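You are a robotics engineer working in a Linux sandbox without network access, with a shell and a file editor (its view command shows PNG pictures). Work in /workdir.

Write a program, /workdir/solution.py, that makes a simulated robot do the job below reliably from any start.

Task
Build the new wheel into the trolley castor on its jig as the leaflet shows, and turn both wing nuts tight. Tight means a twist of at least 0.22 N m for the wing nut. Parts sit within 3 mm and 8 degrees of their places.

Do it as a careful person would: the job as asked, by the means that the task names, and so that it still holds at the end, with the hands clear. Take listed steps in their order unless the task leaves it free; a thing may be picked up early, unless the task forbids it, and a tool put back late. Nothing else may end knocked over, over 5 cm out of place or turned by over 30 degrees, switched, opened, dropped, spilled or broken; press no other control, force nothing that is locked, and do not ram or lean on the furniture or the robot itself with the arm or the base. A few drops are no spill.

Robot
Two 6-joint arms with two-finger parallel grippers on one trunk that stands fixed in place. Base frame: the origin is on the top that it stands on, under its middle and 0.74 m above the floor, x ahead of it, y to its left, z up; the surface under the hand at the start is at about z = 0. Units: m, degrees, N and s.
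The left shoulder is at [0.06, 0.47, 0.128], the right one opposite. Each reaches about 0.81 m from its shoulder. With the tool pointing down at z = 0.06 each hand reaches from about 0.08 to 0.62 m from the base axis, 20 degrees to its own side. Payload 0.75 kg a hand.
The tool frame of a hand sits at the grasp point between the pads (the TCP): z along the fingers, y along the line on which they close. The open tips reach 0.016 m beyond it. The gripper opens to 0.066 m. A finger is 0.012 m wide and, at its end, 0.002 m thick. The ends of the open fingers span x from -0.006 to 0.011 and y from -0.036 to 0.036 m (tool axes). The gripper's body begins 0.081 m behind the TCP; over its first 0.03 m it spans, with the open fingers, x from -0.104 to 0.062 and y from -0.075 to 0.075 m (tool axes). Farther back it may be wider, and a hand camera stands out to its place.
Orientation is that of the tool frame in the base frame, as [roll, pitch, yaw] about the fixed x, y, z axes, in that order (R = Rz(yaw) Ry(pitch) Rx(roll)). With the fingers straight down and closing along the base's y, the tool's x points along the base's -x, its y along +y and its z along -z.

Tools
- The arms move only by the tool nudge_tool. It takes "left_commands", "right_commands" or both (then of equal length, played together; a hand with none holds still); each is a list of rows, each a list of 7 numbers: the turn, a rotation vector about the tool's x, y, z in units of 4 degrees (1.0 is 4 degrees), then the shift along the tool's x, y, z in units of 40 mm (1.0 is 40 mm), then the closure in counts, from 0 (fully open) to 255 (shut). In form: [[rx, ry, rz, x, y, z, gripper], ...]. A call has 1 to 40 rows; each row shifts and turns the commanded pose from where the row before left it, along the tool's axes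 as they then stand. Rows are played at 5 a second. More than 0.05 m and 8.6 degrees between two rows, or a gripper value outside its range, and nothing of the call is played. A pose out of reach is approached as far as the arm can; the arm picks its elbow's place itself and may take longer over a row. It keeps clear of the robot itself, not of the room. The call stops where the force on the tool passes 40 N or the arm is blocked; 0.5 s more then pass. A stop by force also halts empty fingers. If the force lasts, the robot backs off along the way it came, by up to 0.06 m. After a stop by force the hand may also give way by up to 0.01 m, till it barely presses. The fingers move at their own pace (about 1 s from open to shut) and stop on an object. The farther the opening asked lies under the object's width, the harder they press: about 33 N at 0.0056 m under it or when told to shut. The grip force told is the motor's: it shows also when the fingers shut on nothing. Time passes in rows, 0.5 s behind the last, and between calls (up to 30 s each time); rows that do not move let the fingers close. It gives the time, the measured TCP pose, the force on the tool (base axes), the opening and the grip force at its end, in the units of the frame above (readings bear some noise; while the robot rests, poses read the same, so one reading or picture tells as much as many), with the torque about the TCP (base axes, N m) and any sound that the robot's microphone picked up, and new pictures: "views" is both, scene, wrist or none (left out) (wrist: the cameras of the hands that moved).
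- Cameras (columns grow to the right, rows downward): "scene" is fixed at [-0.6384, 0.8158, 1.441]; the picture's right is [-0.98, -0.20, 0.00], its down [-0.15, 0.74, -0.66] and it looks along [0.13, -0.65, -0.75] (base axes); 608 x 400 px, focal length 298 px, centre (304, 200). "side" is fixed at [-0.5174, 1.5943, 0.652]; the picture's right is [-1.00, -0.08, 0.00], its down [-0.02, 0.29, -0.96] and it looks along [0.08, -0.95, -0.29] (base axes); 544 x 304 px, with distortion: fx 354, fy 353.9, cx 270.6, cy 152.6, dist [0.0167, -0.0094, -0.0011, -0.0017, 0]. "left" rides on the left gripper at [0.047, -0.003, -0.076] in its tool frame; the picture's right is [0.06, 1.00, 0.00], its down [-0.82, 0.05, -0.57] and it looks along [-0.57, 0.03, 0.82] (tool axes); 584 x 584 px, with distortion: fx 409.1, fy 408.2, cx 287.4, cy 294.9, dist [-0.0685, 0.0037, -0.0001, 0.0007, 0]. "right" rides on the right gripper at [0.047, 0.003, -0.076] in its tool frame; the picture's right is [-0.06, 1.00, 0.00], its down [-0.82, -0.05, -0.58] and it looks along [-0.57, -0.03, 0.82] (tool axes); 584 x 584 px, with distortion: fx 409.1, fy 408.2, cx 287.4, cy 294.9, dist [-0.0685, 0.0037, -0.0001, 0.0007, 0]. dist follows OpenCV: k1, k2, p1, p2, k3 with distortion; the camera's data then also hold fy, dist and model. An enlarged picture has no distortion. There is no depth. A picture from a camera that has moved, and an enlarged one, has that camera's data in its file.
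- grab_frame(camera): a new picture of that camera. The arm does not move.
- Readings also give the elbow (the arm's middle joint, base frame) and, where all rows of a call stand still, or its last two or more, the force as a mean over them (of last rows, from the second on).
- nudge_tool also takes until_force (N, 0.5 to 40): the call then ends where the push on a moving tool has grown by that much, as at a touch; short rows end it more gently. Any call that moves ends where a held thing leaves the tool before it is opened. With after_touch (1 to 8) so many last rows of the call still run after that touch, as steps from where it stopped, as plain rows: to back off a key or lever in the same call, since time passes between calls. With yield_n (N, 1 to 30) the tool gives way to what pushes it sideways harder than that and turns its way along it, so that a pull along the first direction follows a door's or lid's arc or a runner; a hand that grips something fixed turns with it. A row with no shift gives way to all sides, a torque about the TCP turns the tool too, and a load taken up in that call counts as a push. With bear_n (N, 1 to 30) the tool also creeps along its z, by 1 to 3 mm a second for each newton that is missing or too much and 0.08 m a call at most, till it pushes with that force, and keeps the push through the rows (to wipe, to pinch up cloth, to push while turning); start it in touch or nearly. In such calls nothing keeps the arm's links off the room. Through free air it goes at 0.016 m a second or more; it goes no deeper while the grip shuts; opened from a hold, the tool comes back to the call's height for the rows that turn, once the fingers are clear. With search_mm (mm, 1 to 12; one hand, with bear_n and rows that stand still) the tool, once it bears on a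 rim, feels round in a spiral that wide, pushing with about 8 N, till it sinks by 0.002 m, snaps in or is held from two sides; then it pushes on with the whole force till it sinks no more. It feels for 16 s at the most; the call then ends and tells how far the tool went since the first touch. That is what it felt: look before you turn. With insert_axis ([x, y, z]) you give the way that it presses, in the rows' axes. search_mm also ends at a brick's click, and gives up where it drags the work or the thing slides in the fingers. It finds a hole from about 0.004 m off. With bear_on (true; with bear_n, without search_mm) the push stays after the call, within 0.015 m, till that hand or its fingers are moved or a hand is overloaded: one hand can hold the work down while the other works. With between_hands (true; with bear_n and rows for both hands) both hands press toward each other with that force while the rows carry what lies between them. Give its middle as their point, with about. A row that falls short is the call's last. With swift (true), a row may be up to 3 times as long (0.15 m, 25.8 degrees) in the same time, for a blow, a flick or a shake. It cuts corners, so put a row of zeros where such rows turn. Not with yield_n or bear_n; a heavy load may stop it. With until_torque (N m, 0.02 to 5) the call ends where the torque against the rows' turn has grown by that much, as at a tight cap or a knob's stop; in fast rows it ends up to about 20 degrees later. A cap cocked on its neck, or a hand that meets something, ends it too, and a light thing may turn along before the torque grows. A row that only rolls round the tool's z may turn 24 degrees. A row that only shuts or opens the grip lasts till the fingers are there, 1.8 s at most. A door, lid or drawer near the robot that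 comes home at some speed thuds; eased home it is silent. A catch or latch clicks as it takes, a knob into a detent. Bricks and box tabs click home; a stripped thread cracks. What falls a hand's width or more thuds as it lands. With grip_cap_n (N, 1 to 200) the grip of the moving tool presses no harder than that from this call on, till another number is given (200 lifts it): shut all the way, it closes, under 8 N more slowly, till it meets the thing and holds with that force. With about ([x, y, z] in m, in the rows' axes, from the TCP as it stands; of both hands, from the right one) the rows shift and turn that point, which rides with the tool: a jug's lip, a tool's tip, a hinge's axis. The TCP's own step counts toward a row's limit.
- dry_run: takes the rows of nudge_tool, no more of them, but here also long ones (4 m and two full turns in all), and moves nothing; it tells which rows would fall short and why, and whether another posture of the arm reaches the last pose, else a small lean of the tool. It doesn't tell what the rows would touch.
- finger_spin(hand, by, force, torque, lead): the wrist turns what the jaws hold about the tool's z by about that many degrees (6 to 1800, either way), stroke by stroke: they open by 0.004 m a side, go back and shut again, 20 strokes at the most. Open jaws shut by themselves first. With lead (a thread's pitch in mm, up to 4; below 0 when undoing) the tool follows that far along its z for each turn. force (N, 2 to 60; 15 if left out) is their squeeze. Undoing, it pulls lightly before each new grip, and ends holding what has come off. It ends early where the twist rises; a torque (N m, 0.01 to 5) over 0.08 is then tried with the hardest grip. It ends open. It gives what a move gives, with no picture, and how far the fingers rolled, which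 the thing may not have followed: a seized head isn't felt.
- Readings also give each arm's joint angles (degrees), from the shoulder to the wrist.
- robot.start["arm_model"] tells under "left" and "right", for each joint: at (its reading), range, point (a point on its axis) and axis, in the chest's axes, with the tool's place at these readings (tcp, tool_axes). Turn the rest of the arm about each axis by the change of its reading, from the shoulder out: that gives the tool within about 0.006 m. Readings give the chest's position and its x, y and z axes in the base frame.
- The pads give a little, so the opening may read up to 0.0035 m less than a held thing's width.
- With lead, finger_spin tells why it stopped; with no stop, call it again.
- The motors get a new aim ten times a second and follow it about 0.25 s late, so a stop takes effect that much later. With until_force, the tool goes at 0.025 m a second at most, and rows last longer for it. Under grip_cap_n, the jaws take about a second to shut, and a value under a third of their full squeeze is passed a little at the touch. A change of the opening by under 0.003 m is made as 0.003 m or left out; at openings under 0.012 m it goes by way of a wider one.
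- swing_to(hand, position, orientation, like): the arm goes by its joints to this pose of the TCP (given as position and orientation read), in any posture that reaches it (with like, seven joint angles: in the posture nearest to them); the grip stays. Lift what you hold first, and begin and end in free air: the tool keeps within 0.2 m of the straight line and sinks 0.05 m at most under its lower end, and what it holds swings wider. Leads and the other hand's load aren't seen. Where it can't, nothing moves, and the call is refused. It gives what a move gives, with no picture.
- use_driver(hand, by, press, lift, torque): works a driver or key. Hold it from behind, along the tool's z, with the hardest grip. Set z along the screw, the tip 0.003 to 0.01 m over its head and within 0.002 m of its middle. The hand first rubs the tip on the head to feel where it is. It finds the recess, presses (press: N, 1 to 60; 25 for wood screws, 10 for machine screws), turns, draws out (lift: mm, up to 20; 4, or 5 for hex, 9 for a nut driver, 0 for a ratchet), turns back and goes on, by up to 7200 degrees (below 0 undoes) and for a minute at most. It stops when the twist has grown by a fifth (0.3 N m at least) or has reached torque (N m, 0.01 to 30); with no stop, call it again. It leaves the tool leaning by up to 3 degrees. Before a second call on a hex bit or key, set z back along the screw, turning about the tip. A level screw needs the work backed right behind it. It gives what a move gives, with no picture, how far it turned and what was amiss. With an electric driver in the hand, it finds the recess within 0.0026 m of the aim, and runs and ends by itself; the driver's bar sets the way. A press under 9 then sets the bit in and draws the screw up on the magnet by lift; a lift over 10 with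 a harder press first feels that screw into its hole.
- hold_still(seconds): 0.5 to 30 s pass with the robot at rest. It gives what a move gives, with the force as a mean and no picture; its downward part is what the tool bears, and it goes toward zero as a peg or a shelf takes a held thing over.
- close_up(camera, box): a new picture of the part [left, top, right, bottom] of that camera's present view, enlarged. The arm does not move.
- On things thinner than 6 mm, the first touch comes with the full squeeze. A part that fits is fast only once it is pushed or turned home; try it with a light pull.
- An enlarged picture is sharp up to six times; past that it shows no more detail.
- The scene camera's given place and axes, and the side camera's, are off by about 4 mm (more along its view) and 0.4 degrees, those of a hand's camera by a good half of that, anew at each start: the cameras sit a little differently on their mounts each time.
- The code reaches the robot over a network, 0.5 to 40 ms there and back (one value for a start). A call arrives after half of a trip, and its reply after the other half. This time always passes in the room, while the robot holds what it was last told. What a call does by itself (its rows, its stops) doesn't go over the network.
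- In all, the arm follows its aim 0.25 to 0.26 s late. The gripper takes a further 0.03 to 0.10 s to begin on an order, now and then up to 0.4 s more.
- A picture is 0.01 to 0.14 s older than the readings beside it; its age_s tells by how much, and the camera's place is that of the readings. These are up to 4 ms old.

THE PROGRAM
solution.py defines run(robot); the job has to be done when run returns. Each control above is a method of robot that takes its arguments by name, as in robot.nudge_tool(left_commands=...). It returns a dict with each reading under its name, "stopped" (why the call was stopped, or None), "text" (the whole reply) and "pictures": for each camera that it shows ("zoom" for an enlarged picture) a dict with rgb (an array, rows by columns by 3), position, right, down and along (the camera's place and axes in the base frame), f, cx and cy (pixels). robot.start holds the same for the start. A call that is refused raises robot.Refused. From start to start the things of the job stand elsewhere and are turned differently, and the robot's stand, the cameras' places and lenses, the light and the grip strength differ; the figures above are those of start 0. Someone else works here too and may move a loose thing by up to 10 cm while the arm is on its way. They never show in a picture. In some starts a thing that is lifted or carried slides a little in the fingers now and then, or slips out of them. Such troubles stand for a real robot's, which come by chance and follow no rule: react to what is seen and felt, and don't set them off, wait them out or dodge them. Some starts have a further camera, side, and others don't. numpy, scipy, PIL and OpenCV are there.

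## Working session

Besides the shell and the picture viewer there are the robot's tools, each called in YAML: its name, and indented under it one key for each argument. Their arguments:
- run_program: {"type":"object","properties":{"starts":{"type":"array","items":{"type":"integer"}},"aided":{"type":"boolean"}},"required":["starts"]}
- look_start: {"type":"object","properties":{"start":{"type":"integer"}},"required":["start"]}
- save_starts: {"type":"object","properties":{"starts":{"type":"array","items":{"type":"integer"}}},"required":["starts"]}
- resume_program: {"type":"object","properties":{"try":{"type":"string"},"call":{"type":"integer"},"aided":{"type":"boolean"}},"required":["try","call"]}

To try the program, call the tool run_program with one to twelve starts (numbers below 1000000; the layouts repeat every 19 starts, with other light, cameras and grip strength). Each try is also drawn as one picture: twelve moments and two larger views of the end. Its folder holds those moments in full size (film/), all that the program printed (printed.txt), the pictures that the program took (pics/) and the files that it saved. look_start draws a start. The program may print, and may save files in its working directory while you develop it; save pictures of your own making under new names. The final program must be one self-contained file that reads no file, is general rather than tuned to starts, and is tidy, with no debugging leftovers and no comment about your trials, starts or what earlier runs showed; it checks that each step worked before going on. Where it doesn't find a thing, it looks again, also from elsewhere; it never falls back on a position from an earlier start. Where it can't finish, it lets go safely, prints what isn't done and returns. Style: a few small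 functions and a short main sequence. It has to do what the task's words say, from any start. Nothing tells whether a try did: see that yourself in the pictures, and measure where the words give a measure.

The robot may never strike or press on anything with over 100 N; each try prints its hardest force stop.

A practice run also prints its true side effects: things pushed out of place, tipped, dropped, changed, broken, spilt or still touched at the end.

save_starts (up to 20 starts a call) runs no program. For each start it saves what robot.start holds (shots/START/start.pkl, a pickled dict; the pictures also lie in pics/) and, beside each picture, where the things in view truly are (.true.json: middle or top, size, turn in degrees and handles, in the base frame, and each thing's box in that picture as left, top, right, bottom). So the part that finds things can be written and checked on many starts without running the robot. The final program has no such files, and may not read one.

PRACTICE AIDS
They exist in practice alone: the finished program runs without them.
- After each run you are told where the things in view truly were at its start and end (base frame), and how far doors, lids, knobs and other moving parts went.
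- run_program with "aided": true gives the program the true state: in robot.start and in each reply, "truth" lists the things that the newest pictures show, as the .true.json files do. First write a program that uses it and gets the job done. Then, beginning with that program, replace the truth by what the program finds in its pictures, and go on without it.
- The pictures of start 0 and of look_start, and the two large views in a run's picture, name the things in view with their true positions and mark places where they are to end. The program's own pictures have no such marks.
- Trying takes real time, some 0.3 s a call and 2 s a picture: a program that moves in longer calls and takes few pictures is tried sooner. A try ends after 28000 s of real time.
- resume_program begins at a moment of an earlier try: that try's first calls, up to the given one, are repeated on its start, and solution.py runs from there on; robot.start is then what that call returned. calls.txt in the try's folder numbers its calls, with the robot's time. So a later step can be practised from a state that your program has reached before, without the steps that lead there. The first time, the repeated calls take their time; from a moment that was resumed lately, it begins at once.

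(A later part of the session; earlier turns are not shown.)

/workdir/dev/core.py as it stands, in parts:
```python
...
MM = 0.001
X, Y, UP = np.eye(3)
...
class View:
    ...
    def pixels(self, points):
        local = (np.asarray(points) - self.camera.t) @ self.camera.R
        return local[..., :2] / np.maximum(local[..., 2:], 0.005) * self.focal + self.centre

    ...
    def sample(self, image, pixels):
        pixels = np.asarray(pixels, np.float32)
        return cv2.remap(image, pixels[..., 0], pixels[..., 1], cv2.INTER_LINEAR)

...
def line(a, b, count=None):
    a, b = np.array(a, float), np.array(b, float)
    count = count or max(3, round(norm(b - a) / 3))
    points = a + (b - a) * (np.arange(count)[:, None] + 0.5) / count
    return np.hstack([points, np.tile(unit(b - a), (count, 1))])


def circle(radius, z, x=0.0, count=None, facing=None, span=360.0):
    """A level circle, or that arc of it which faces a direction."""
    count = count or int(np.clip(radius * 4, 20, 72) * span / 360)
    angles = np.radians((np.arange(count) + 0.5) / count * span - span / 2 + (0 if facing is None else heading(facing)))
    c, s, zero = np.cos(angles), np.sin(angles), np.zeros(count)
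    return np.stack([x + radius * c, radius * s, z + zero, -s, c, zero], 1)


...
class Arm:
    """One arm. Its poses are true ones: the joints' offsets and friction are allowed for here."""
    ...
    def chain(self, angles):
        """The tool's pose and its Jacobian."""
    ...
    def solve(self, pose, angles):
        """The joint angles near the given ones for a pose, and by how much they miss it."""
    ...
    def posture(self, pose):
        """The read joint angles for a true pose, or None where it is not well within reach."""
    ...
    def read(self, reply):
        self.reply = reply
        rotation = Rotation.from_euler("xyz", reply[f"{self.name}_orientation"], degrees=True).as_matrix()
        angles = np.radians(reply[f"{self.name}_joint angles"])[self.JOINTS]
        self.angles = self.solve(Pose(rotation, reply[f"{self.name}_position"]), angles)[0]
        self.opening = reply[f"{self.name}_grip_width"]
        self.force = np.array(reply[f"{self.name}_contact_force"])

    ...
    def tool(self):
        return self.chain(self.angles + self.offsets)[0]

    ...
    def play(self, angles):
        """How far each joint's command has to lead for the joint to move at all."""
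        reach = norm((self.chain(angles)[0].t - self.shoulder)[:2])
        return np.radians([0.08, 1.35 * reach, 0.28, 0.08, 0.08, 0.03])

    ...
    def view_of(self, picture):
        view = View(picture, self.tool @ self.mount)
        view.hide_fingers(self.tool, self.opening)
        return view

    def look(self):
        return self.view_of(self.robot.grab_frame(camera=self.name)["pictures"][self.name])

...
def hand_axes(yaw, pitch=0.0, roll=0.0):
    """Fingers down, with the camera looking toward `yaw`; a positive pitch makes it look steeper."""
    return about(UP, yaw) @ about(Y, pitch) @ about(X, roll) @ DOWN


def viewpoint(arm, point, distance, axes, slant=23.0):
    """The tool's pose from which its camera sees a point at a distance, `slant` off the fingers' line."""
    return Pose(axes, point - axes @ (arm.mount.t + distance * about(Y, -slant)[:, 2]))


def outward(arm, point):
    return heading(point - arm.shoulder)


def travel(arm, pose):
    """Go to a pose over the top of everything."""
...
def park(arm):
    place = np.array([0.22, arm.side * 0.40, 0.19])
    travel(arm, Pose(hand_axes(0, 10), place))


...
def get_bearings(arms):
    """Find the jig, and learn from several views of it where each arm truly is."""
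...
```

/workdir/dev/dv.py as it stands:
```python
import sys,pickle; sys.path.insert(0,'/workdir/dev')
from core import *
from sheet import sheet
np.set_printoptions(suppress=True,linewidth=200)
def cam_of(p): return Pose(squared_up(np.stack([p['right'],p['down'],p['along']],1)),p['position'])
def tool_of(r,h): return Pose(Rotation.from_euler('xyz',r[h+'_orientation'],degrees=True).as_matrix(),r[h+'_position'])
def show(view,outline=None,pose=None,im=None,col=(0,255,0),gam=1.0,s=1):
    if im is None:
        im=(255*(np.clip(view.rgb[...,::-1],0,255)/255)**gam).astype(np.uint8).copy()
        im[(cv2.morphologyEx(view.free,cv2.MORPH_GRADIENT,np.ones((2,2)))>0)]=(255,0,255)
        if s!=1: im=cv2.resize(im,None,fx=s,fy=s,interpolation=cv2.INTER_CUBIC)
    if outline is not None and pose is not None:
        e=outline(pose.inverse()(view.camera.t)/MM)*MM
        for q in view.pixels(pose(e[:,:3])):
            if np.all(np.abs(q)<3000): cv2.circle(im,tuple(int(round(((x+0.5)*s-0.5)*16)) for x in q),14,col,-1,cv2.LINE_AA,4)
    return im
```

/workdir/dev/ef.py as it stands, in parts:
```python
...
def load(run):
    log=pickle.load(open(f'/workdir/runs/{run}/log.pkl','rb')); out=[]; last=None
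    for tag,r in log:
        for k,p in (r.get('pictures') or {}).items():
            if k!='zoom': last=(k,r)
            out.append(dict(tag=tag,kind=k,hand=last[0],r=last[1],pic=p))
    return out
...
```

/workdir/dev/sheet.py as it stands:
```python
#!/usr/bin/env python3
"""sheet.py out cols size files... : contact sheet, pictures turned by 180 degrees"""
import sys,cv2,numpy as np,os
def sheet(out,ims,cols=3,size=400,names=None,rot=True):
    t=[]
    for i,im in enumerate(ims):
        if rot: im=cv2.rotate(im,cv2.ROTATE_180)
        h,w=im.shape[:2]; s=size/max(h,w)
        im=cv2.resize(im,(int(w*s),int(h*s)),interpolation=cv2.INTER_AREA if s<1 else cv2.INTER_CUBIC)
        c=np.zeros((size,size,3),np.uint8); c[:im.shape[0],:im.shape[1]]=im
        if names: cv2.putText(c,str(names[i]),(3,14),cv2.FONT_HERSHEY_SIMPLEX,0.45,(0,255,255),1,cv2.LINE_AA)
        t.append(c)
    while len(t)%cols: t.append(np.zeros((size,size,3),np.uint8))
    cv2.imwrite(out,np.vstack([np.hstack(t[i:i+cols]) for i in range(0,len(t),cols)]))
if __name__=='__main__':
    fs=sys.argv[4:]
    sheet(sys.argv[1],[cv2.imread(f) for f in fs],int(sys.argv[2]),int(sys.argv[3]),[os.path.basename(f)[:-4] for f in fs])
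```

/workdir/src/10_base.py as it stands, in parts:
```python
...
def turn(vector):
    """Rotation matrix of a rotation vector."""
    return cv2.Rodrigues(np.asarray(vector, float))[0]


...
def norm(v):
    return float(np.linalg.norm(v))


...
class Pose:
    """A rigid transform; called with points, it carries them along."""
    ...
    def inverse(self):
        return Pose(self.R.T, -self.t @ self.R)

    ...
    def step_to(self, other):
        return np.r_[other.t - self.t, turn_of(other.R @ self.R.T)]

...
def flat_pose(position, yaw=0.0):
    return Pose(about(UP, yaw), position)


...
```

```bash
cd /workdir; cat > dev/hook.py <<'E'
# ---- development harness (not part of the final program)
import pickle as _pickle, traceback as _tb, time as _time
_LOG = {'f': None, 'n': 0, 'calls': 0}
def _dump(x):
    if _LOG['f'] is not None:
        _pickle.dump(x, _LOG['f']); _LOG['f'].flush()
def mark(tag, **data):
    _dump(('mark', tag, data))
def _strip(reply):
    r = dict(reply)
    if r.get('pictures'):
        ps = {}
        for k, p in r['pictures'].items():
            p = dict(p); p['png'] = cv2.imencode('.png', p.pop('rgb'), [cv2.IMWRITE_PNG_COMPRESSION, 1])[1]; ps[k] = p
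        r['pictures'] = ps
    return r
class Logged:
    def __init__(self, robot):
        self._r = robot; self.start = robot.start; self.Refused = robot.Refused; self.last = robot.start
        self.truth = robot.start.get('truth')
        if not getattr(robot, 'offline', False):
            _LOG['f'] = open('log.pkl', 'wb')
        _dump(('start', None, _strip(robot.start)))
    def __getattr__(self, name):
        def call(**kw):
            try:
                reply = getattr(self._r, name)(**kw)
            except self.Refused as e:
                _dump(('refused', (name, kw), str(e))); raise
            _LOG['calls'] += 1
            _dump(('call', (name, kw), _strip(reply))); self.last = reply
            if reply.get('truth'): self.truth = reply['truth']
            return reply
        return call
E
cat > dev/mk.sh <<'E'
#!/bin/bash
# mk.sh experiment.py : solution.py = sources + harness + experiment
cd /workdir; cat src/[0-8]*.py > dev/core.py; cat dev/core.py dev/hook.py $1 > solution.py; python3 -m py_compile solution.py
E
chmod +x dev/mk.sh
cat >> dev/dv.py <<'E'

import glob,os
def rundir(run):
    run=str(run)
    if os.path.isdir(run): return run
    if ':' in run:
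        a,b=run.split(':'); return glob.glob(f'/workdir/runs/{int(a):03d}_start{b}')[0]
    return glob.glob(f'/workdir/runs/{run}')[0]
def events(run):
    f=open(rundir(run)+'/log.pkl','rb'); out=[]
    while True:
        try: out.append(pickle.load(f))
        except EOFError: break
    return out
def pic(p):
    p=dict(p); p['rgb']=cv2.imdecode(p['png'],cv2.IMREAD_COLOR); return p
def full(r):
    r=dict(r)
    if r.get('pictures'): r['pictures']={k:pic(p) for k,p in r['pictures'].items()}
    return r
def bgr(p): return np.ascontiguousarray(p['rgb'][...,::-1])
E
mkdir -p exp; cat > exp/e1.py <<'E'

SURVEY = [(0.20, 0.17), (0.33, 0.20), (0.33, 0.38), (0.20, 0.33)]
def run(robot):
    robot = Logged(robot)
    arms = [Arm(robot, 'left'), Arm(robot, 'right')]
    jig = get_bearings(arms)
    mark('calib', jig=(jig.R, jig.t), offsets=[a.offsets for a in arms], mounts=[(a.mount.R, a.mount.t) for a in arms])
    print('jig', (jig.t*1e3).round(1), round(jig.yaw,1), [np.degrees(a.offsets).round(1) for a in arms], robot.last['t'])
    for arm in arms:
        for x, y in SURVEY:
            spot = np.array([x - (0.07 if arm.side < 0 and x < 0.3 else 0), y * arm.side - (0.04 * arm.side if arm.side < 0 and y>0.3 else 0), 0.01])
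            pose = viewpoint(arm, spot, 0.27, hand_axes(outward(arm, spot), 12), 20)
            if arm.posture(pose) is None:
                print('unreach', spot); continue
            travel(arm, pose)
            v = arm.look()
            mark('survey', hand=arm.name, cam=(v.camera.R, v.camera.t), tool=(arm.tool.R, arm.tool.t), goal=(pose.R, pose.t))
        park(arm)
E
dev/mk.sh exp/e1.py
```

```text
(no output)
```

run_program:
  starts: [0]
  aided: true

```text
start 0: the program ran to its end; ended at 120 s after 54 calls; force stops 0; side effects: none; picture: runs/007_start0/film.png
truly, at the start (base frame, m): castor fork middle [0.273, 0.055, 0.041], turned 137.0 degrees; thread guard middle [0.235, 0.331, 0.019], turned 88.0 degrees; thread guard middle [0.233, 0.241, 0.019], turned 88.0 degrees; ball bearing middle [0.326, 0.348, 0.02], turned 88.0 degrees; ball bearing middle [0.322, 0.218, 0.02], turned 88.0 degrees; brass spacer middle [0.383, 0.388, 0.007], turned -61.0 degrees; new trolley wheel middle [0.321, -0.183, 0.027], turned 91.0 degrees; fork side plate middle [0.318, -0.303, 0.026], turned 1.0 degrees; hub parts board middle [0.279, 0.285, 0.01], turned -92.0 degrees; castor leaflet middle [0.513, 0.035, 0.133], turned -88.0 degrees; wheel board middle [0.292, -0.239, 0.01], turned -89.0 degrees
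truly, at the end (base frame, m): castor fork middle [0.273, 0.055, 0.041], turned 137.0 degrees; thread guard middle [0.235, 0.331, 0.019], turned 88.0 degrees; thread guard middle [0.233, 0.241, 0.019], turned 88.0 degrees; ball bearing middle [0.326, 0.348, 0.02], turned 88.0 degrees; ball bearing middle [0.322, 0.218, 0.02], turned 88.0 degrees; new trolley wheel middle [0.321, -0.183, 0.027], turned 91.0 degrees; fork side plate middle [0.318, -0.303, 0.026], turned 1.0 degrees; flat washer middle [0.231, -0.2, 0.017], turned 91.0 degrees; wing nut middle [0.148, -0.314, 0.01], turned 101.0 degrees; hub parts board middle [0.279, 0.285, 0.01], turned -92.0 degrees; wheel board middle [0.292, -0.239, 0.01], turned -89.0 degrees; small bathroom cleaner bottle middle [0.269, 0.476, -0.229], turned -179.0 degrees; small bathroom cleaner bottle middle [0.35, 0.477, -0.229], turned 1.0 degrees
jig [274.5  57.    0. ] 137.7 [array([-1.2, -0.1,  0.4,  1.3,  0.7,  0.2]), array([ 2.3,  0.1, -0. , -3.8, -2.8, -1.5])] 90.9
```

```bash
cd /workdir; cat > dev/u1.py <<'E'
from dv import *
ev=events(sys.argv[1])
ims=[];names=[]
for e in ev:
    if e[0]=='call':
        n,kw=e[1]; r=e[2]
        if r.get('pictures'):
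            for k,p in r['pictures'].items(): ims.append(bgr(pic(p))); names.append(f"{k} t{r.get('t','')}")
        if n=='nudge_tool':
            h='left' if 'left_commands' in kw else 'right'
            print(n,h,len(kw[h+'_commands']),r['t'],r['stopped'],r[h+'_position'],r[h+'_contact_force'])
    elif e[0]=='mark' and e[1]=='survey':
        d=e[2]; print('  miss',(Pose(*d['tool']).step_to(Pose(*d['goal']))*[1e3,1e3,1e3,57,57,57]).round(1))
sheet('/workdir/pics/a.png',ims,6,300,names)
E
cd dev; python3 u1.py 7:0
```

```text
Traceback (most recent call last):
  File "/workdir/dev/u1.py", line 2, in <module>
    ev=events(sys.argv[1])
  File "/workdir/dev/dv.py", line 26, in events
    f=open(rundir(run)+'/log.pkl','rb'); out=[]
FileNotFoundError: [Errno 2] No such file or directory: '/workdir/runs/007_start0/log.pkl'
```

View /workdir/pics/a.png

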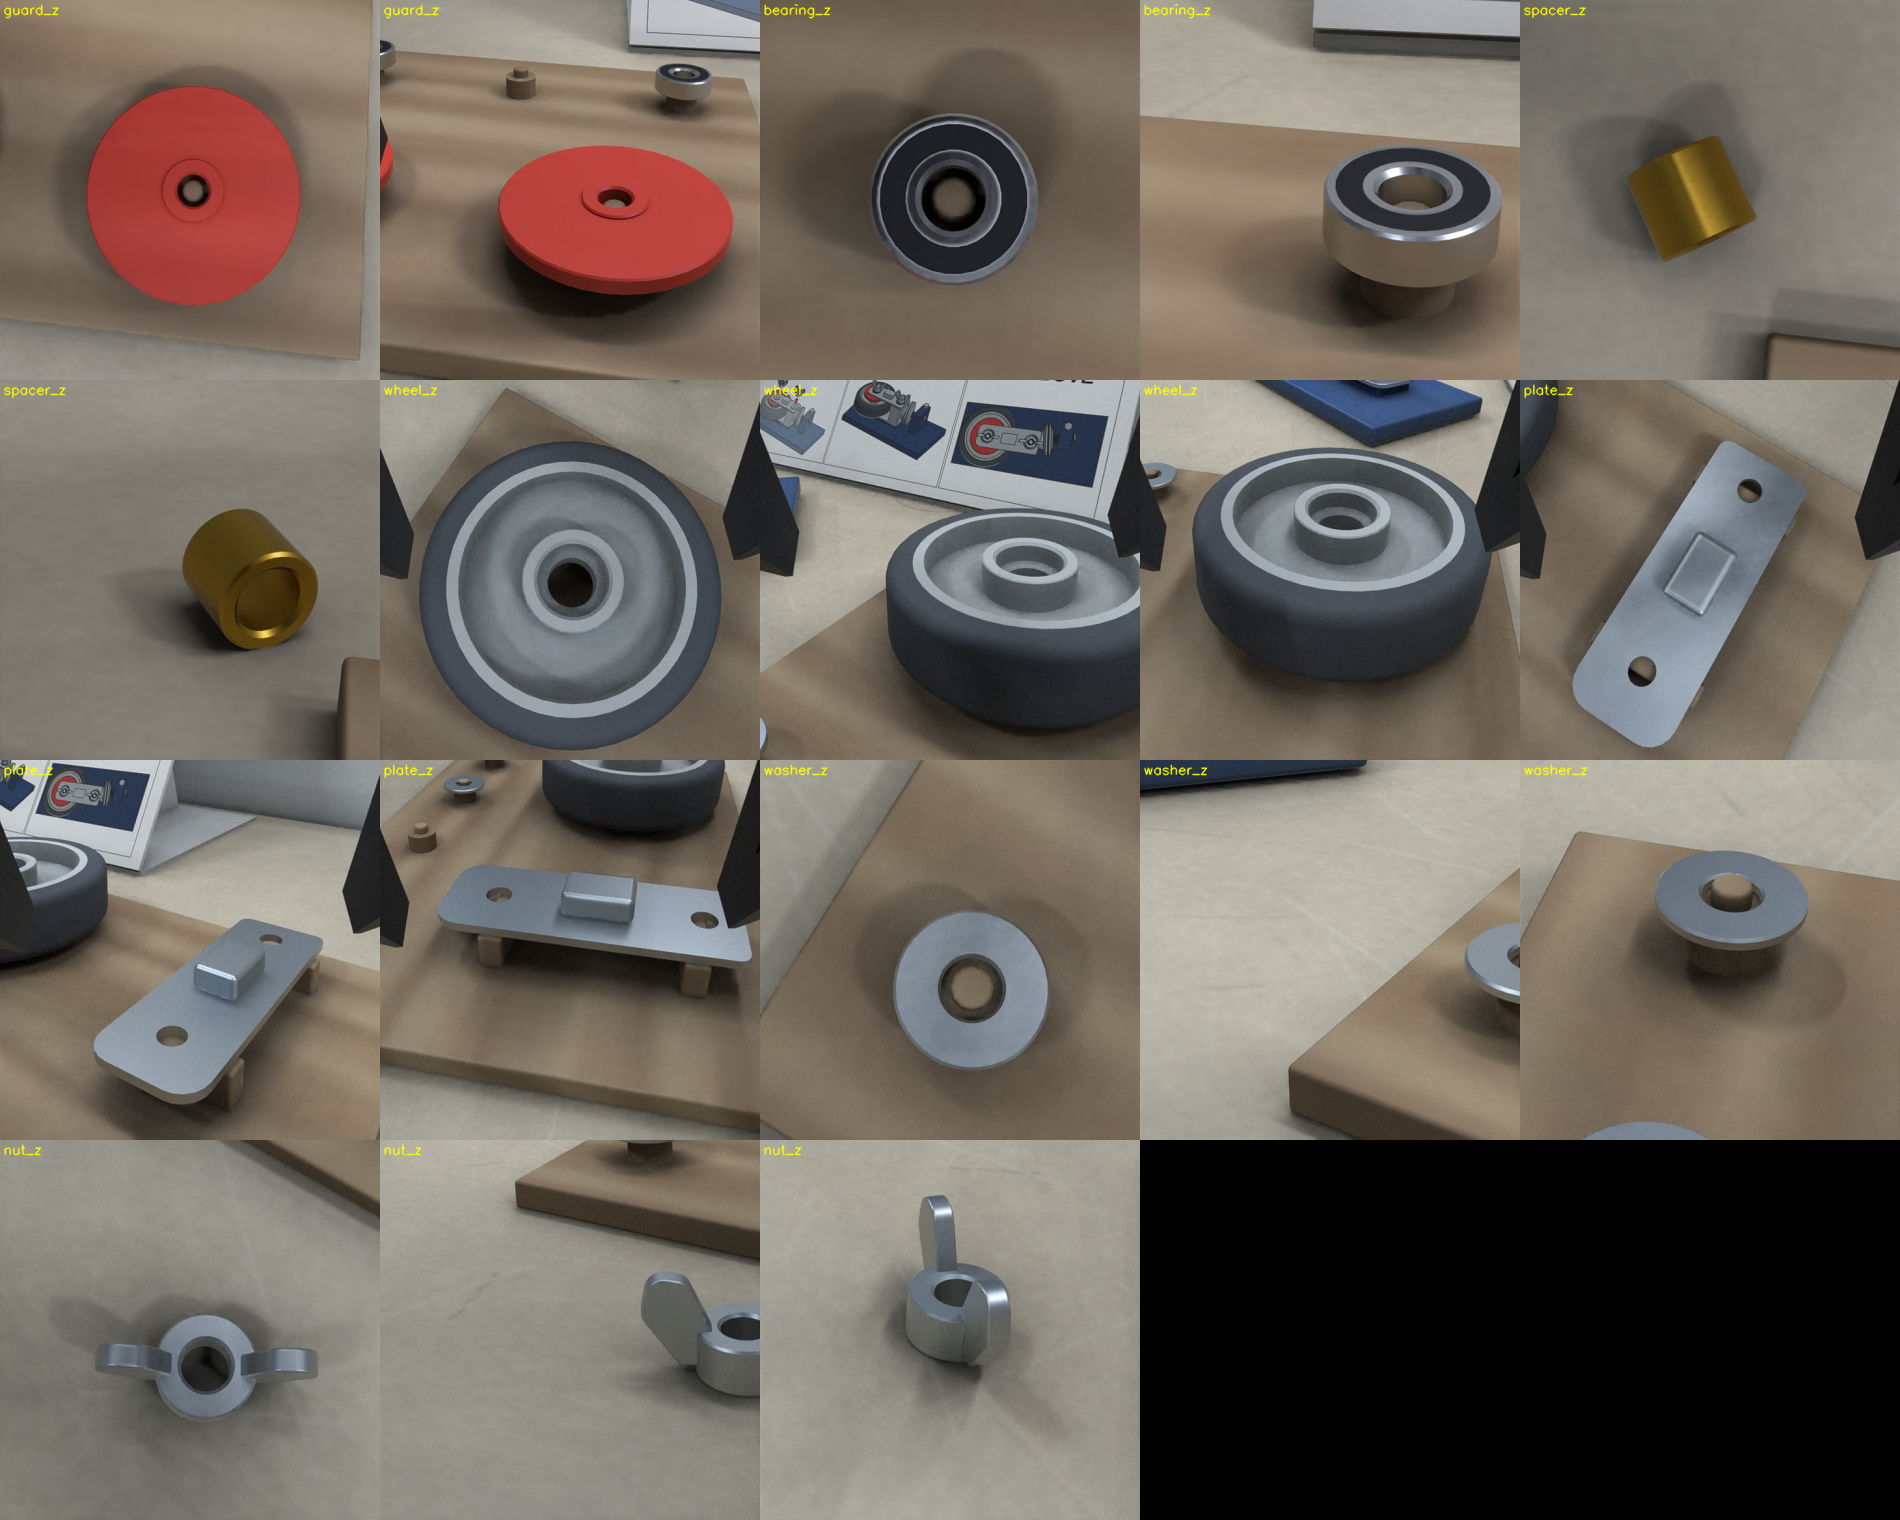

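```bash
cd /workdir; ls runs/007_start0 runs/007_start0/pics | head -30; ls -la runs/004_start0; grep -n "pickle\|log.pkl" runs/004_start0/solution.py; sed -i "s/if not getattr(robot, 'offline', False):/if type(robot).__name__ != 'Replay':/" dev/hook.py; dev/mk.sh exp/e1.py
```

```text
runs/007_start0:
calls.txt
film
film.png
pics
printed.txt
solution.py

runs/007_start0/pics:
000_left.json
000_left.png
000_right.json
000_right.png
000_scene.json
000_scene.png
000_side.json
000_side.png
002_left.json
002_left.png
005_right.json
005_right.png
007_left.json
007_left.png
010_left.json
010_left.png
012_left.json
012_left.png
015_left.json
015_left.png
018_left.json
total 61500
drwxr-xr-x  4 agent agent     4096 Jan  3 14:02 .
drwxr-xr-x 11 agent agent     4096 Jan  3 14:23 ..
-rw-r--r--  1 agent agent     1352 Jan  1  1970 calls.txt
drwxr-xr-x  2 agent agent     4096 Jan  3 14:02 film
-rw-r--r--  1 agent agent  1334064 Jan  1  1970 film.png
-rw-r--r--  1 agent agent 61611460 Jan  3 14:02 log.pkl
drwxr-xr-x  2 agent agent     4096 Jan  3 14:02 pics
-rw-r--r--  1 agent agent     3946 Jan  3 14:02 printed.txt
-rw-r--r--  1 agent agent     3291 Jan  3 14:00 solution.py
1:import numpy as np, pickle, cv2
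64:    pickle.dump(log,open('log.pkl','wb'))
```

run_program:
  starts: [0]
  aided: true

```text
start 0: the program ran to its end; ended at 121 s after 54 calls; force stops 0; side effects: none; picture: runs/008_start0/film.png
truly, at the start (base frame, m): castor fork middle [0.273, 0.055, 0.041], turned 137.0 degrees; thread guard middle [0.235, 0.331, 0.019], turned 88.0 degrees; thread guard middle [0.233, 0.241, 0.019], turned 88.0 degrees; ball bearing middle [0.326, 0.348, 0.02], turned 88.0 degrees; ball bearing middle [0.322, 0.218, 0.02], turned 88.0 degrees; brass spacer middle [0.383, 0.388, 0.007], turned -61.0 degrees; new trolley wheel middle [0.321, -0.183, 0.027], turned 91.0 degrees; fork side plate middle [0.318, -0.303, 0.026], turned 1.0 degrees; hub parts board middle [0.279, 0.285, 0.01], turned -92.0 degrees; castor leaflet middle [0.513, 0.035, 0.133], turned -88.0 degrees; wheel board middle [0.292, -0.239, 0.01], turned -89.0 degrees
truly, at the end (base frame, m): castor fork middle [0.273, 0.055, 0.041], turned 137.0 degrees; thread guard middle [0.235, 0.331, 0.019], turned 88.0 degrees; thread guard middle [0.233, 0.241, 0.019], turned 88.0 degrees; ball bearing middle [0.326, 0.348, 0.02], turned 88.0 degrees; ball bearing middle [0.322, 0.218, 0.02], turned 88.0 degrees; new trolley wheel middle [0.321, -0.183, 0.027], turned 91.0 degrees; fork side plate middle [0.318, -0.303, 0.026], turned 1.0 degrees; flat washer middle [0.231, -0.2, 0.017], turned 91.0 degrees; wing nut middle [0.159, -0.205, 0.01], turned -60.0 degrees; wing nut middle [0.148, -0.314, 0.01], turned 101.0 degrees; hub parts board middle [0.279, 0.285, 0.01], turned -92.0 degrees; wheel board middle [0.292, -0.239, 0.01], turned -89.0 degrees; small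 bathroom cleaner bottle middle [0.269, 0.476, -0.229], turned -179.0 degrees; small bathroom cleaner bottle middle [0.35, 0.477, -0.229], turned 1.0 degrees
jig [274.6  57.1   0. ] 137.7 [array([-1.3, -0.1,  0.4,  1.3,  0.7,  0.1]), array([ 2.2,  0.1, -0.1, -3.8, -2.8, -1.6])] 91.7
```

```bash
cd /workdir/dev; python3 u1.py 8:0 | tail -42
```

```text
nudge_tool left 15 3.7 None [0.2208, 0.3996, 0.1896] [2.8, -2.4, 1.4]
nudge_tool right 15 7.5 None [0.2196, -0.3997, 0.1901] [4.1, 2.0, 0.7]
nudge_tool left 16 11.4 None [0.207, 0.1204, 0.2096] [-2.0, 5.6, -3.7]
nudge_tool left 3 12.9 None [0.2537, 0.0934, 0.1639] [-2.7, 5.8, -2.2]
nudge_tool left 15 16.9 None [0.2379, 0.0549, 0.1659] [-3.2, 6.7, -1.9]
nudge_tool left 14 20.8 None [0.2199, 0.0753, 0.16] [2.3, -8.4, 0.6]
nudge_tool left 21 26.4 None [0.2937, 0.0794, 0.1684] [-4.2, 6.8, -2.2]
nudge_tool left 17 31.3 None [0.3063, 0.0396, 0.1679] [-3.8, 6.4, -1.1]
nudge_tool left 29 38.4 None [0.2883, 0.1122, 0.157] [6.1, -6.5, 1.1]
nudge_tool left 9 41.9 None [0.242, 0.1182, 0.1558] [3.4, -6.4, 0.6]
nudge_tool left 15 46.7 None [0.2244, 0.4017, 0.1893] [3.4, -1.3, 0.3]
nudge_tool right 20 51.3 None [0.2557, 0.011, 0.1483] [-4.0, -8.4, -2.5]
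nudge_tool right 15 56.0 None [0.2376, 0.0112, 0.1575] [-5.4, -9.5, -2.4]
nudge_tool right 19 62.0 None [0.2967, -0.0075, 0.15] [0.2, 0.8, 1.8]
nudge_tool right 15 67.0 None [0.2869, -0.0047, 0.1561] [0.6, 1.0, -2.0]
nudge_tool right 17 72.5 None [0.2951, 0.0285, 0.1601] [-0.2, 1.2, 2.0]
nudge_tool right 34 81.3 None [0.2319, 0.0183, 0.1504] [3.7, 12.2, 2.4]
nudge_tool right 10 85.4 None [0.2535, -0.0187, 0.1495] [3.6, 7.6, 1.5]
nudge_tool right 19 91.7 None [0.2082, -0.3979, 0.1922] [3.4, 1.3, 1.5]
nudge_tool left 16 95.5 None [0.1966, 0.1803, 0.193] [-1.4, 5.4, -3.6]
  miss [ 2.  -3.3  4.3 -0.6  0.  -0.7]
nudge_tool left 7 97.5 None [0.3248, 0.2032, 0.1968] [-4.0, 4.6, -2.6]
  miss [ 0.5  2.1  0.4  0.  -0.3  0.6]
nudge_tool left 9 100.0 None [0.3259, 0.3816, 0.1974] [5.4, -2.4, 2.1]
  miss [-1.7  3.  -0.1  0.3 -0.6  0. ]
nudge_tool left 7 102.0 None [0.1977, 0.3389, 0.1966] [2.9, -3.0, 1.4]
  miss [ 0.7 -0.8  1.   0.1  0.6 -0.1]
nudge_tool left 11 104.9 None [0.2218, 0.4008, 0.1916] [3.3, -1.9, 2.1]
nudge_tool right 18 109.0 None [0.127, -0.1882, 0.1898] [-1.6, -4.6, -1.3]
  miss [0.6 3.  3.1 0.6 0.1 0.7]
nudge_tool right 10 111.7 None [0.3218, -0.2116, 0.1906] [-4.1, -4.1, -2.2]
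  miss [ 0.4 -2.4  2.5  0.1 -0.5 -0.6]
nudge_tool right 8 113.9 None [0.3169, -0.345, 0.1918] [5.0, 2.3, 1.7]
  miss [-0.2 -2.5  1.2 -0.3 -0.5  0.4]
nudge_tool right 11 116.8 None [0.1225, -0.3046, 0.1922] [1.8, 3.6, 1.0]
  miss [-1.2  1.5  0.3  0.2  0.5  0.1]
nudge_tool right 16 120.7 None [0.2062, -0.3977, 0.1914] [-2.0, -1.9, -2.2]
```

View /workdir/pics/a.png

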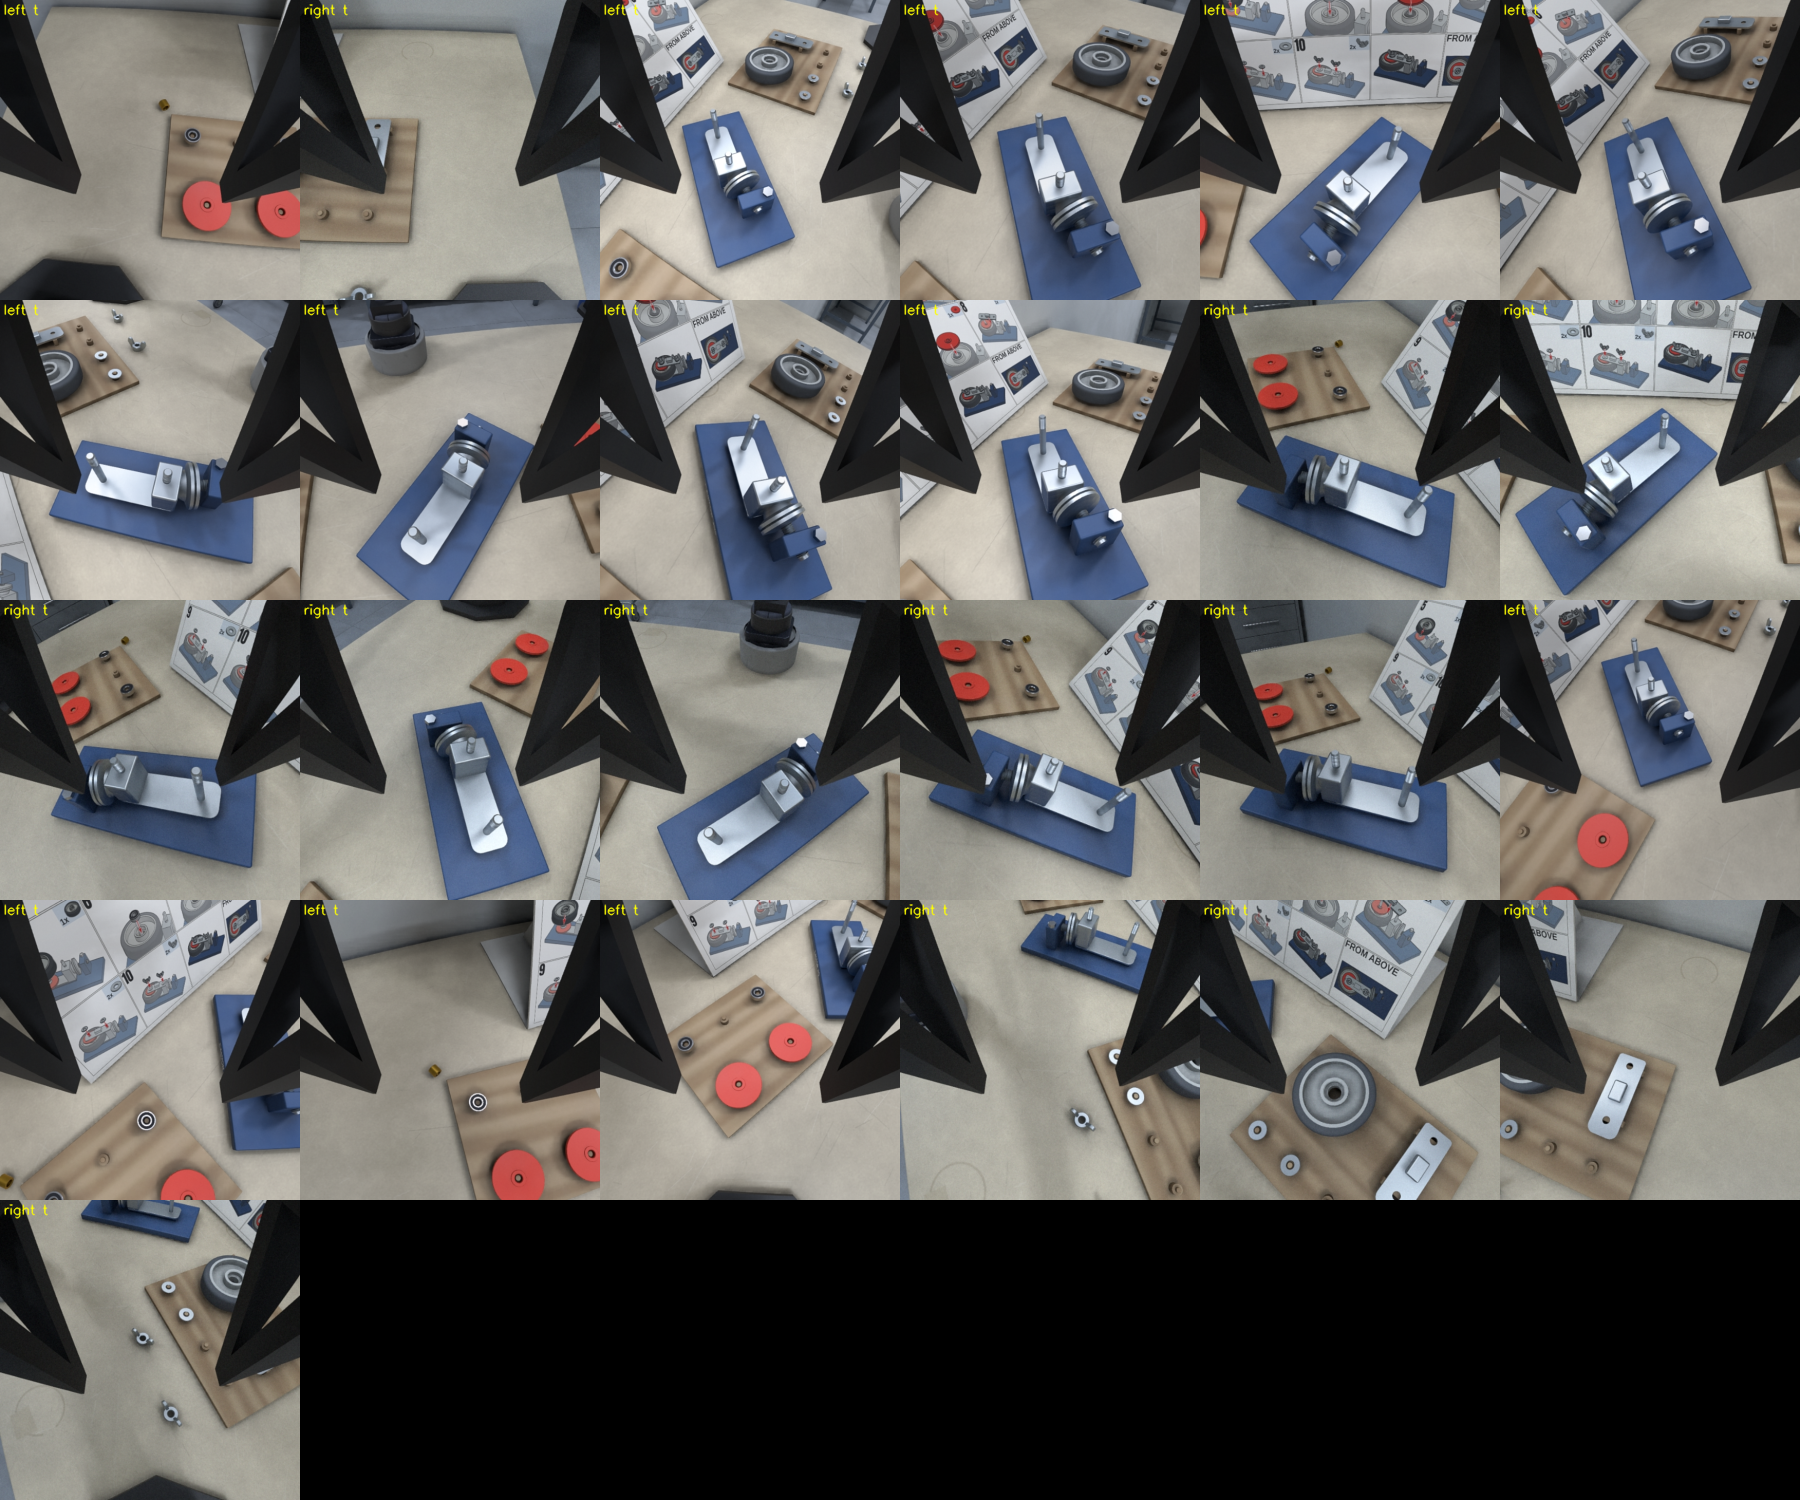

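```bash
cd /workdir/dev; cat > u2.py <<'E'
from dv import *
ev=events(sys.argv[1])
class R: start=full(ev[0][2])
arms={h:Arm(R,h) for h in ('left','right')}
cmd={h:a.tool for h,a in arms.items()}
for e in ev:
    if e[0]=='call' and e[1][0]=='nudge_tool':
        kw=e[1][1]; r=e[2]; h='left' if 'left_commands' in kw else 'right'; a=arms[h]
        q0=a.angles
        for row in kw[h+'_commands']:
            cmd[h]=cmd[h]@Pose(turn(np.radians(4*np.array(row[:3]))),0.04*np.array(row[3:6]))
        a.read(r); qc=a.solve(cmd[h],a.angles)[0]
        J=a.chain(a.angles)[1]; tau=J.T@np.r_[r[h+'_contact_force'],r[h+'_wrist_torque']]
        print(h[0],'move',np.degrees(a.angles-q0).round(0),'lag',np.degrees(qc-a.angles).round(2),'play2',round(np.degrees(a.play(a.angles)[1]),2),'tau',tau.round(2))
E
python3 u2.py 8:0
```

```text
l move [-32. -40.  48.   4.  -0. -31.] lag [ 0.26  0.05  0.06 -0.41  0.66  0.39] play2 0.24 tau [ 0.15 -0.21 -1.34  0.28 -0.82  0.03]
r move [-32. -44.  58.   4.  -6. -32.] lag [ 0.21  0.38 -0.06 -0.45  0.57  0.52] play2 0.24 tau [-0.02 -0.03 -1.41  0.21 -1.06  0.02]
l move [ 48.  33. -37.  -4.  -4. -19.] lag [ 0.06  0.61 -0.68  0.11  0.07 -0.32] play2 0.51 tau [-0.14  0.77  2.21  0.02  1.02  0.02]
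l move [-4.  9. -3. -1. -7. -0.] lag [-0.04  0.34 -0.48 -0.02 -0.26 -0.12] play2 0.57 tau [-0.11  0.83  2.33  0.06  1.4  -0.  ]
l move [  2.   6. -10.   4.   5.  61.] lag [-0.06  0.36 -0.43  0.69  0.18  0.07] play2 0.61 tau [ 0.15  0.48  2.13 -0.07  1.38 -0.01]
l move [ 10.  -5.  10. -19.  -4. -47.] lag [ 0.1  -1.06  0.44  0.21 -0.13 -0.39] play2 0.58 tau [ 0.37  0.17 -2.15 -0.05 -1.58  0.03]
l move [-14.   6. -12.  10.   5. -76.] lag [-0.29  0.29 -0.22  0.53 -0.22 -0.38] play2 0.61 tau [0.05 0.52 2.24 0.1  1.43 0.02]
l move [  1.   5.  -7.   1.  -3. -69.] lag [ 0.01  0.49 -0.46  0.53 -0.23 -0.33] play2 0.67 tau [0.02 0.43 2.06 0.03 1.68 0.02]
l move [-11. -10.  19.  19.  -2. 116.] lag [-0.08 -1.    0.62  0.34 -0.13  0.02] play2 0.57 tau [-0.7  -0.34 -2.64 -0.08 -1.9  -0.03]
l move [ 12. -13.  18. -15. -18.  15.] lag [ 0.1  -0.78  0.59  0.04 -0.45 -0.06] play2 0.53 tau [-0.06  0.13 -1.99 -0.01 -1.28  0.03]
l move [-44. -31.  22.   4.  27.  19.] lag [ 0.21 -0.05  0.09 -0.5   0.52  0.47] play2 0.24 tau [-0.06  0.03 -1.05 -0.01 -0.85  0.04]
r move [ 48.  65. -73.  -4.   1. -19.] lag [-0.02  0.28 -0.34  0.12  0.02 -0.33] play2 0.7 tau [ 0.29  0.95  2.33  0.17  1.69 -0.01]
r move [-1.  3. -6.  8.  8. 63.] lag [-0.17  0.22 -0.1   0.37 -0.09  0.35] play2 0.69 tau [0.85 0.74 2.32 0.13 1.93 0.04]
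r move [-11.   1.   1.  11.  -2. -69.] lag [-0.14 -0.02  0.7   0.26 -0.37 -0.27] play2 0.7 tau [ 0.13 -0.86 -0.59  0.17 -0.07 -0.01]
r move [  8.   1.  -5. -19.   4. -54.] lag [ 0.02 -1.4   0.44  0.17 -0.36 -0.14] play2 0.7 tau [-0.02  0.92  0.22  0.03 -0.42 -0.03]
r move [  1.   5. -10.   0.  -1. -70.] lag [-0.01 -0.01  0.29  0.5  -0.26 -0.16] play2 0.74 tau [ 0.38 -0.87 -0.53  0.06 -0.01 -0.  ]
r move [ 10.  -6.  14. -11.  -2. 139.] lag [-0.04 -1.8   0.98  0.23 -0.38  0.34] play2 0.7 tau [ 0.32 -0.97 -2.91 -0.09 -2.52 -0.03]
r move [-10. -17.  28.  15. -24.  -7.] lag [-0.19 -1.02  0.2   0.5  -0.21 -0.3 ] play2 0.66 tau [-0.13 -0.38 -2.28 -0.01 -1.52 -0.01]
r move [-49. -51.  51.   4.  20.  18.] lag [ 0.1   0.15 -0.14 -0.52  0.58  0.44] play2 0.22 tau [-0.1  -0.19 -1.39  0.14 -0.84  0.02]
l move [ 46.  30. -28.  -4.   3. -18.] lag [ 0.04  0.78 -0.93  0.12  0.58 -0.59] play2 0.43 tau [-0.37  0.65  2.07 -0.12  0.79  0.03]
l move [-20.  10. -14.   0.   4.  -1.] lag [-0.02  0.73 -0.81  0.    0.45  0.13] play2 0.51 tau [-0.16  0.43  1.86 -0.04  0.96  0.01]
l move [-27. -18.  22.   0.  -4.   0.] lag [ 0.14 -0.76  0.47 -0.57 -0.2   0.35] play2 0.38 tau [ 0.12 -0.07 -1.82  0.15 -0.96  0.03]
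l move [ 26. -18.  16.  -1.   0.   0.] lag [ 0.33  0.08 -0.01 -0.18  0.51  0.26] play2 0.26 tau [ 0.04 -0.01 -1.35 -0.02 -0.8  -0.01]
l move [-25.  -4.   4.   4.  -2.  20.] lag [ 0.31 -0.1   0.19 -0.28  0.01  0.5 ] play2 0.24 tau [ 0.08 -0.02 -1.31  0.05 -0.57  0.02]
r move [ 58.  27. -24.  -5.   1. -18.] lag [-0.05  0.68 -0.74  0.25  0.42 -0.6 ] play2 0.39 tau [ 0.11 -0.1   1.31  0.08  0.69  0.01]
r move [-32.  15. -19.   0.   4.  -1.] lag [-0.12  0.55 -0.7   0.12  0.42  0.21] play2 0.5 tau [-0.01  0.3   1.66 -0.15  0.86  0.01]
r move [-20. -16.  20.   0.  -4.   1.] lag [ 0.02 -0.37  0.12 -0.49  0.13 -0.01] play2 0.39 tau [-0.05  0.06 -1.54  0.16 -0.78  0.01]
r move [ 43. -21.  20.  -1.   1.  -0.] lag [ 0.11 -0.02  0.1   0.32  0.42 -0.23] play2 0.24 tau [-0.07 -0.07 -1.34 -0.09 -0.88  0.01]
r move [-49.  -5.   3.   4.  -1.  19.] lag [ 0.42  0.76 -0.96 -0.42  0.27  0.84] play2 0.22 tau [-0.14  0.35  1.28 -0.33  0.54  0.04]
```

```bash
cd /workdir/dev; cat > u3.py <<'E'
from dv import *
import ef
ev=events('8:0'); cal=[e[2] for e in ev if e[1]=='calib'][0]
class R: start=full(ev[0][2])
arms={h:Arm(R,h) for h in ('left','right')}
for i,a in enumerate(arms.values()): a.offsets=cal['offsets'][i]; a.mount=Pose(*cal['mounts'][i])
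L=ef.load('004_start0')
def V(i):
    l=L[i]; a=arms[l['hand']]; a.read(l['r']); return a.view_of(l['pic'])
def rect(v,pose,z,half,px=700,u=X,w=Y,origin=None):
    t=np.linspace(-half,half,px); o=z*UP if origin is None else np.array(origin,float)
    P=(o+t[None,:,None]*u-t[:,None,None]*w)*MM
    im=np.clip(v.sample(v.rgb,v.pixels(pose(P)))[...,::-1],0,255); im=(255*(im/im.max())**0.8).astype(np.uint8).copy()
    st=5 if half>16 else 1
    for k in range(-int(half//st),int(half//st)+1):
        c=int(round((k*st+half)/(2*half)*(px-1))); n=10 if (k*st)%(10 if st==5 else 5)==0 else 4
        cv2.line(im,(c,px//2-n),(c,px//2+n),(0,255,0),1); cv2.line(im,(px//2-n,c),(px//2+n,c),(0,255,0),1)
    return im
def radial(v,pose,z,rmax):
    r=np.arange(0.5,rmax,0.05); a=np.linspace(0,2*np.pi,120,endpoint=False)
    P=np.stack([r[:,None]*np.cos(a),r[:,None]*np.sin(a),z+0*r[:,None]*a],-1)*MM
    p=v.sample(v.tone,v.pixels(pose(P))); g=np.median(np.linalg.norm(p[4:]-p[:-4],axis=2),axis=1); r=r[2:-2]
    pk=[(round(r[i],2),round(float(g[i]),3)) for i in range(2,len(g)-2) if g[i]==g[max(0,i-6):i+7].max() and g[i]>0.012]
    return pk
if __name__=='__main__':
  for name,idx,c,z,r in (('guard',25,(.235,.331,.016),5,29),('guard',25,(.233,.241,.016),5,29),('bearing',29,(.322,.218,.016),7,9.6),('bearing',29,(.326,.348,.016),7,9.6),('wheel',37,(.321,-.183,.014),26,14.5),('washer',49,(.231,-.2,.016),2,11),('washer',49,(.23,-.145,.016),2,11),('nut',55,(.159,-.205,0),9,4.2),('nut',55,(.148,-.314,0),9,4.2)):
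    v=V(idx); p=flat_pose(c); q=v.pixels(p([0,0,z*MM]))
    if not (50<q[0]<v.rgb.shape[1]-50 and 50<q[1]<v.rgb.shape[0]-50): continue
    print(name,q.round(),'eye',(p.inverse()(v.camera.t)*1e3).round())
    cv2.imwrite(f'/tmp/{name}.png',rect(v,p,z,{'wheel':52,'guard':32,'nut':22}.get(name,15.9),600))
  sheet('/workdir/pics/a.png',[cv2.imread(f'/tmp/{n}.png') for n in ('guard','bearing','wheel','washer','nut')],3,600,rot=False)
E
python3 u3.py
```

```text
guard [275. 297.] eye [ -7.  -1. 164.]
bearing [241. 284.] eye [ -8.   3. 161.]
wheel [286. 246.] eye [-16.   2. 185.]
washer [264. 176.] eye [-16.  -1. 169.]
nut [288. 189.] eye [-14.  -4. 178.]
```

```bash
cd /workdir/dev; cat > u4.py <<'E'
from u3 import *
out=[]
def place(v,c,ol,reach=(4,2,1,0.5)):
    return fit([v],ol,flat_pose(c),reach,(5,5,0.01,.01,.01,.01))
for name,idx,c,z,ol in (('guard',25,(.235,.331,.016),5,lambda e:circle(29,4)),('bearing',29,(.322,.218,.016),7,lambda e:np.vstack([circle(9.7,7),circle(6.2,7)])),('wheel',37,(.321,-.183,.014),26,lambda e:np.vstack([circle(39,25),circle(35,25)])),('washer',49,(.231,-.2,.016),2,lambda e:circle(11,1.7)),('nut',55,(.159,-.205,0),9,lambda e:np.vstack([circle(4.2,9),circle(8.3,9)]))):
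    v=V(idx); 
    if name=='guard':
        for cc in ((.235,.331,.016),(.233,.241,.016)):
            if norm(v.camera.t[:2]-cc[:2])<0.04: c=cc
    p=place(v,c,ol); print(name,(p.t*1e3).round(1),p.support,radial(v,p,z,{'wheel':52,'guard':32,'nut':22}.get(name,15.9)))
    out.append(rect(v,p,z,{'wheel':52,'guard':32,'nut':22}.get(name,15.9),600))
v=V(43); p=flat_pose((.318,-.303,.020),1); out.append(rect(v,p,4,60,600))
sheet('/workdir/pics/a.png',out,3,600,rot=False)
E
python3 u4.py
```

```text
guard [231.7 243.1  16. ] 0.9722222222222222 [(np.float64(2.9), 0.218), (np.float64(4.2), 0.235), (np.float64(4.95), 0.087), (np.float64(8.1), 0.077), (np.float64(8.5), 0.063), (np.float64(28.7), 0.098)]
bearing [322.1 219.7  16. ] 0.20967741935483872 [(np.float64(0.75), 0.065), (np.float64(1.4), 0.021), (np.float64(2.2), 0.036), (np.float64(2.75), 0.029), (np.float64(4.15), 0.152), (np.float64(5.65), 0.015), (np.float64(7.8), 0.081), (np.float64(11.25), 0.013)]
wheel [ 322.6 -182.2   14. ] 0.1597222222222222 [(np.float64(1.3), 0.014), (np.float64(4.4), 0.016), (np.float64(5.45), 0.015), (np.float64(6.25), 0.013), (np.float64(7.3), 0.021), (np.float64(8.4), 0.025), (np.float64(9.85), 0.014), (np.float64(11.95), 0.014), (np.float64(13.05), 0.013), (np.float64(43.1), 0.014)]
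washer [ 231. -200.   16.] 0.0 []
nut [ 159.9 -205.5   -0. ] 0.22641509433962265 [(np.float64(4.15), 0.019), (np.float64(4.75), 0.025), (np.float64(5.95), 0.016), (np.float64(6.3), 0.015), (np.float64(7.8), 0.015)]/workdir/dev/u3.py:13: RuntimeWarning: invalid value encountered in divide
  im=np.clip(v.sample(v.rgb,v.pixels(pose(P)))[...,::-1],0,255); im=(255*(im/im.max())**0.8).astype(np.uint8).copy()
/workdir/dev/u3.py:13: RuntimeWarning: invalid value encountered in cast
  im=np.clip(v.sample(v.rgb,v.pixels(pose(P)))[...,::-1],0,255); im=(255*(im/im.max())**0.8).astype(np.uint8).copy()
```

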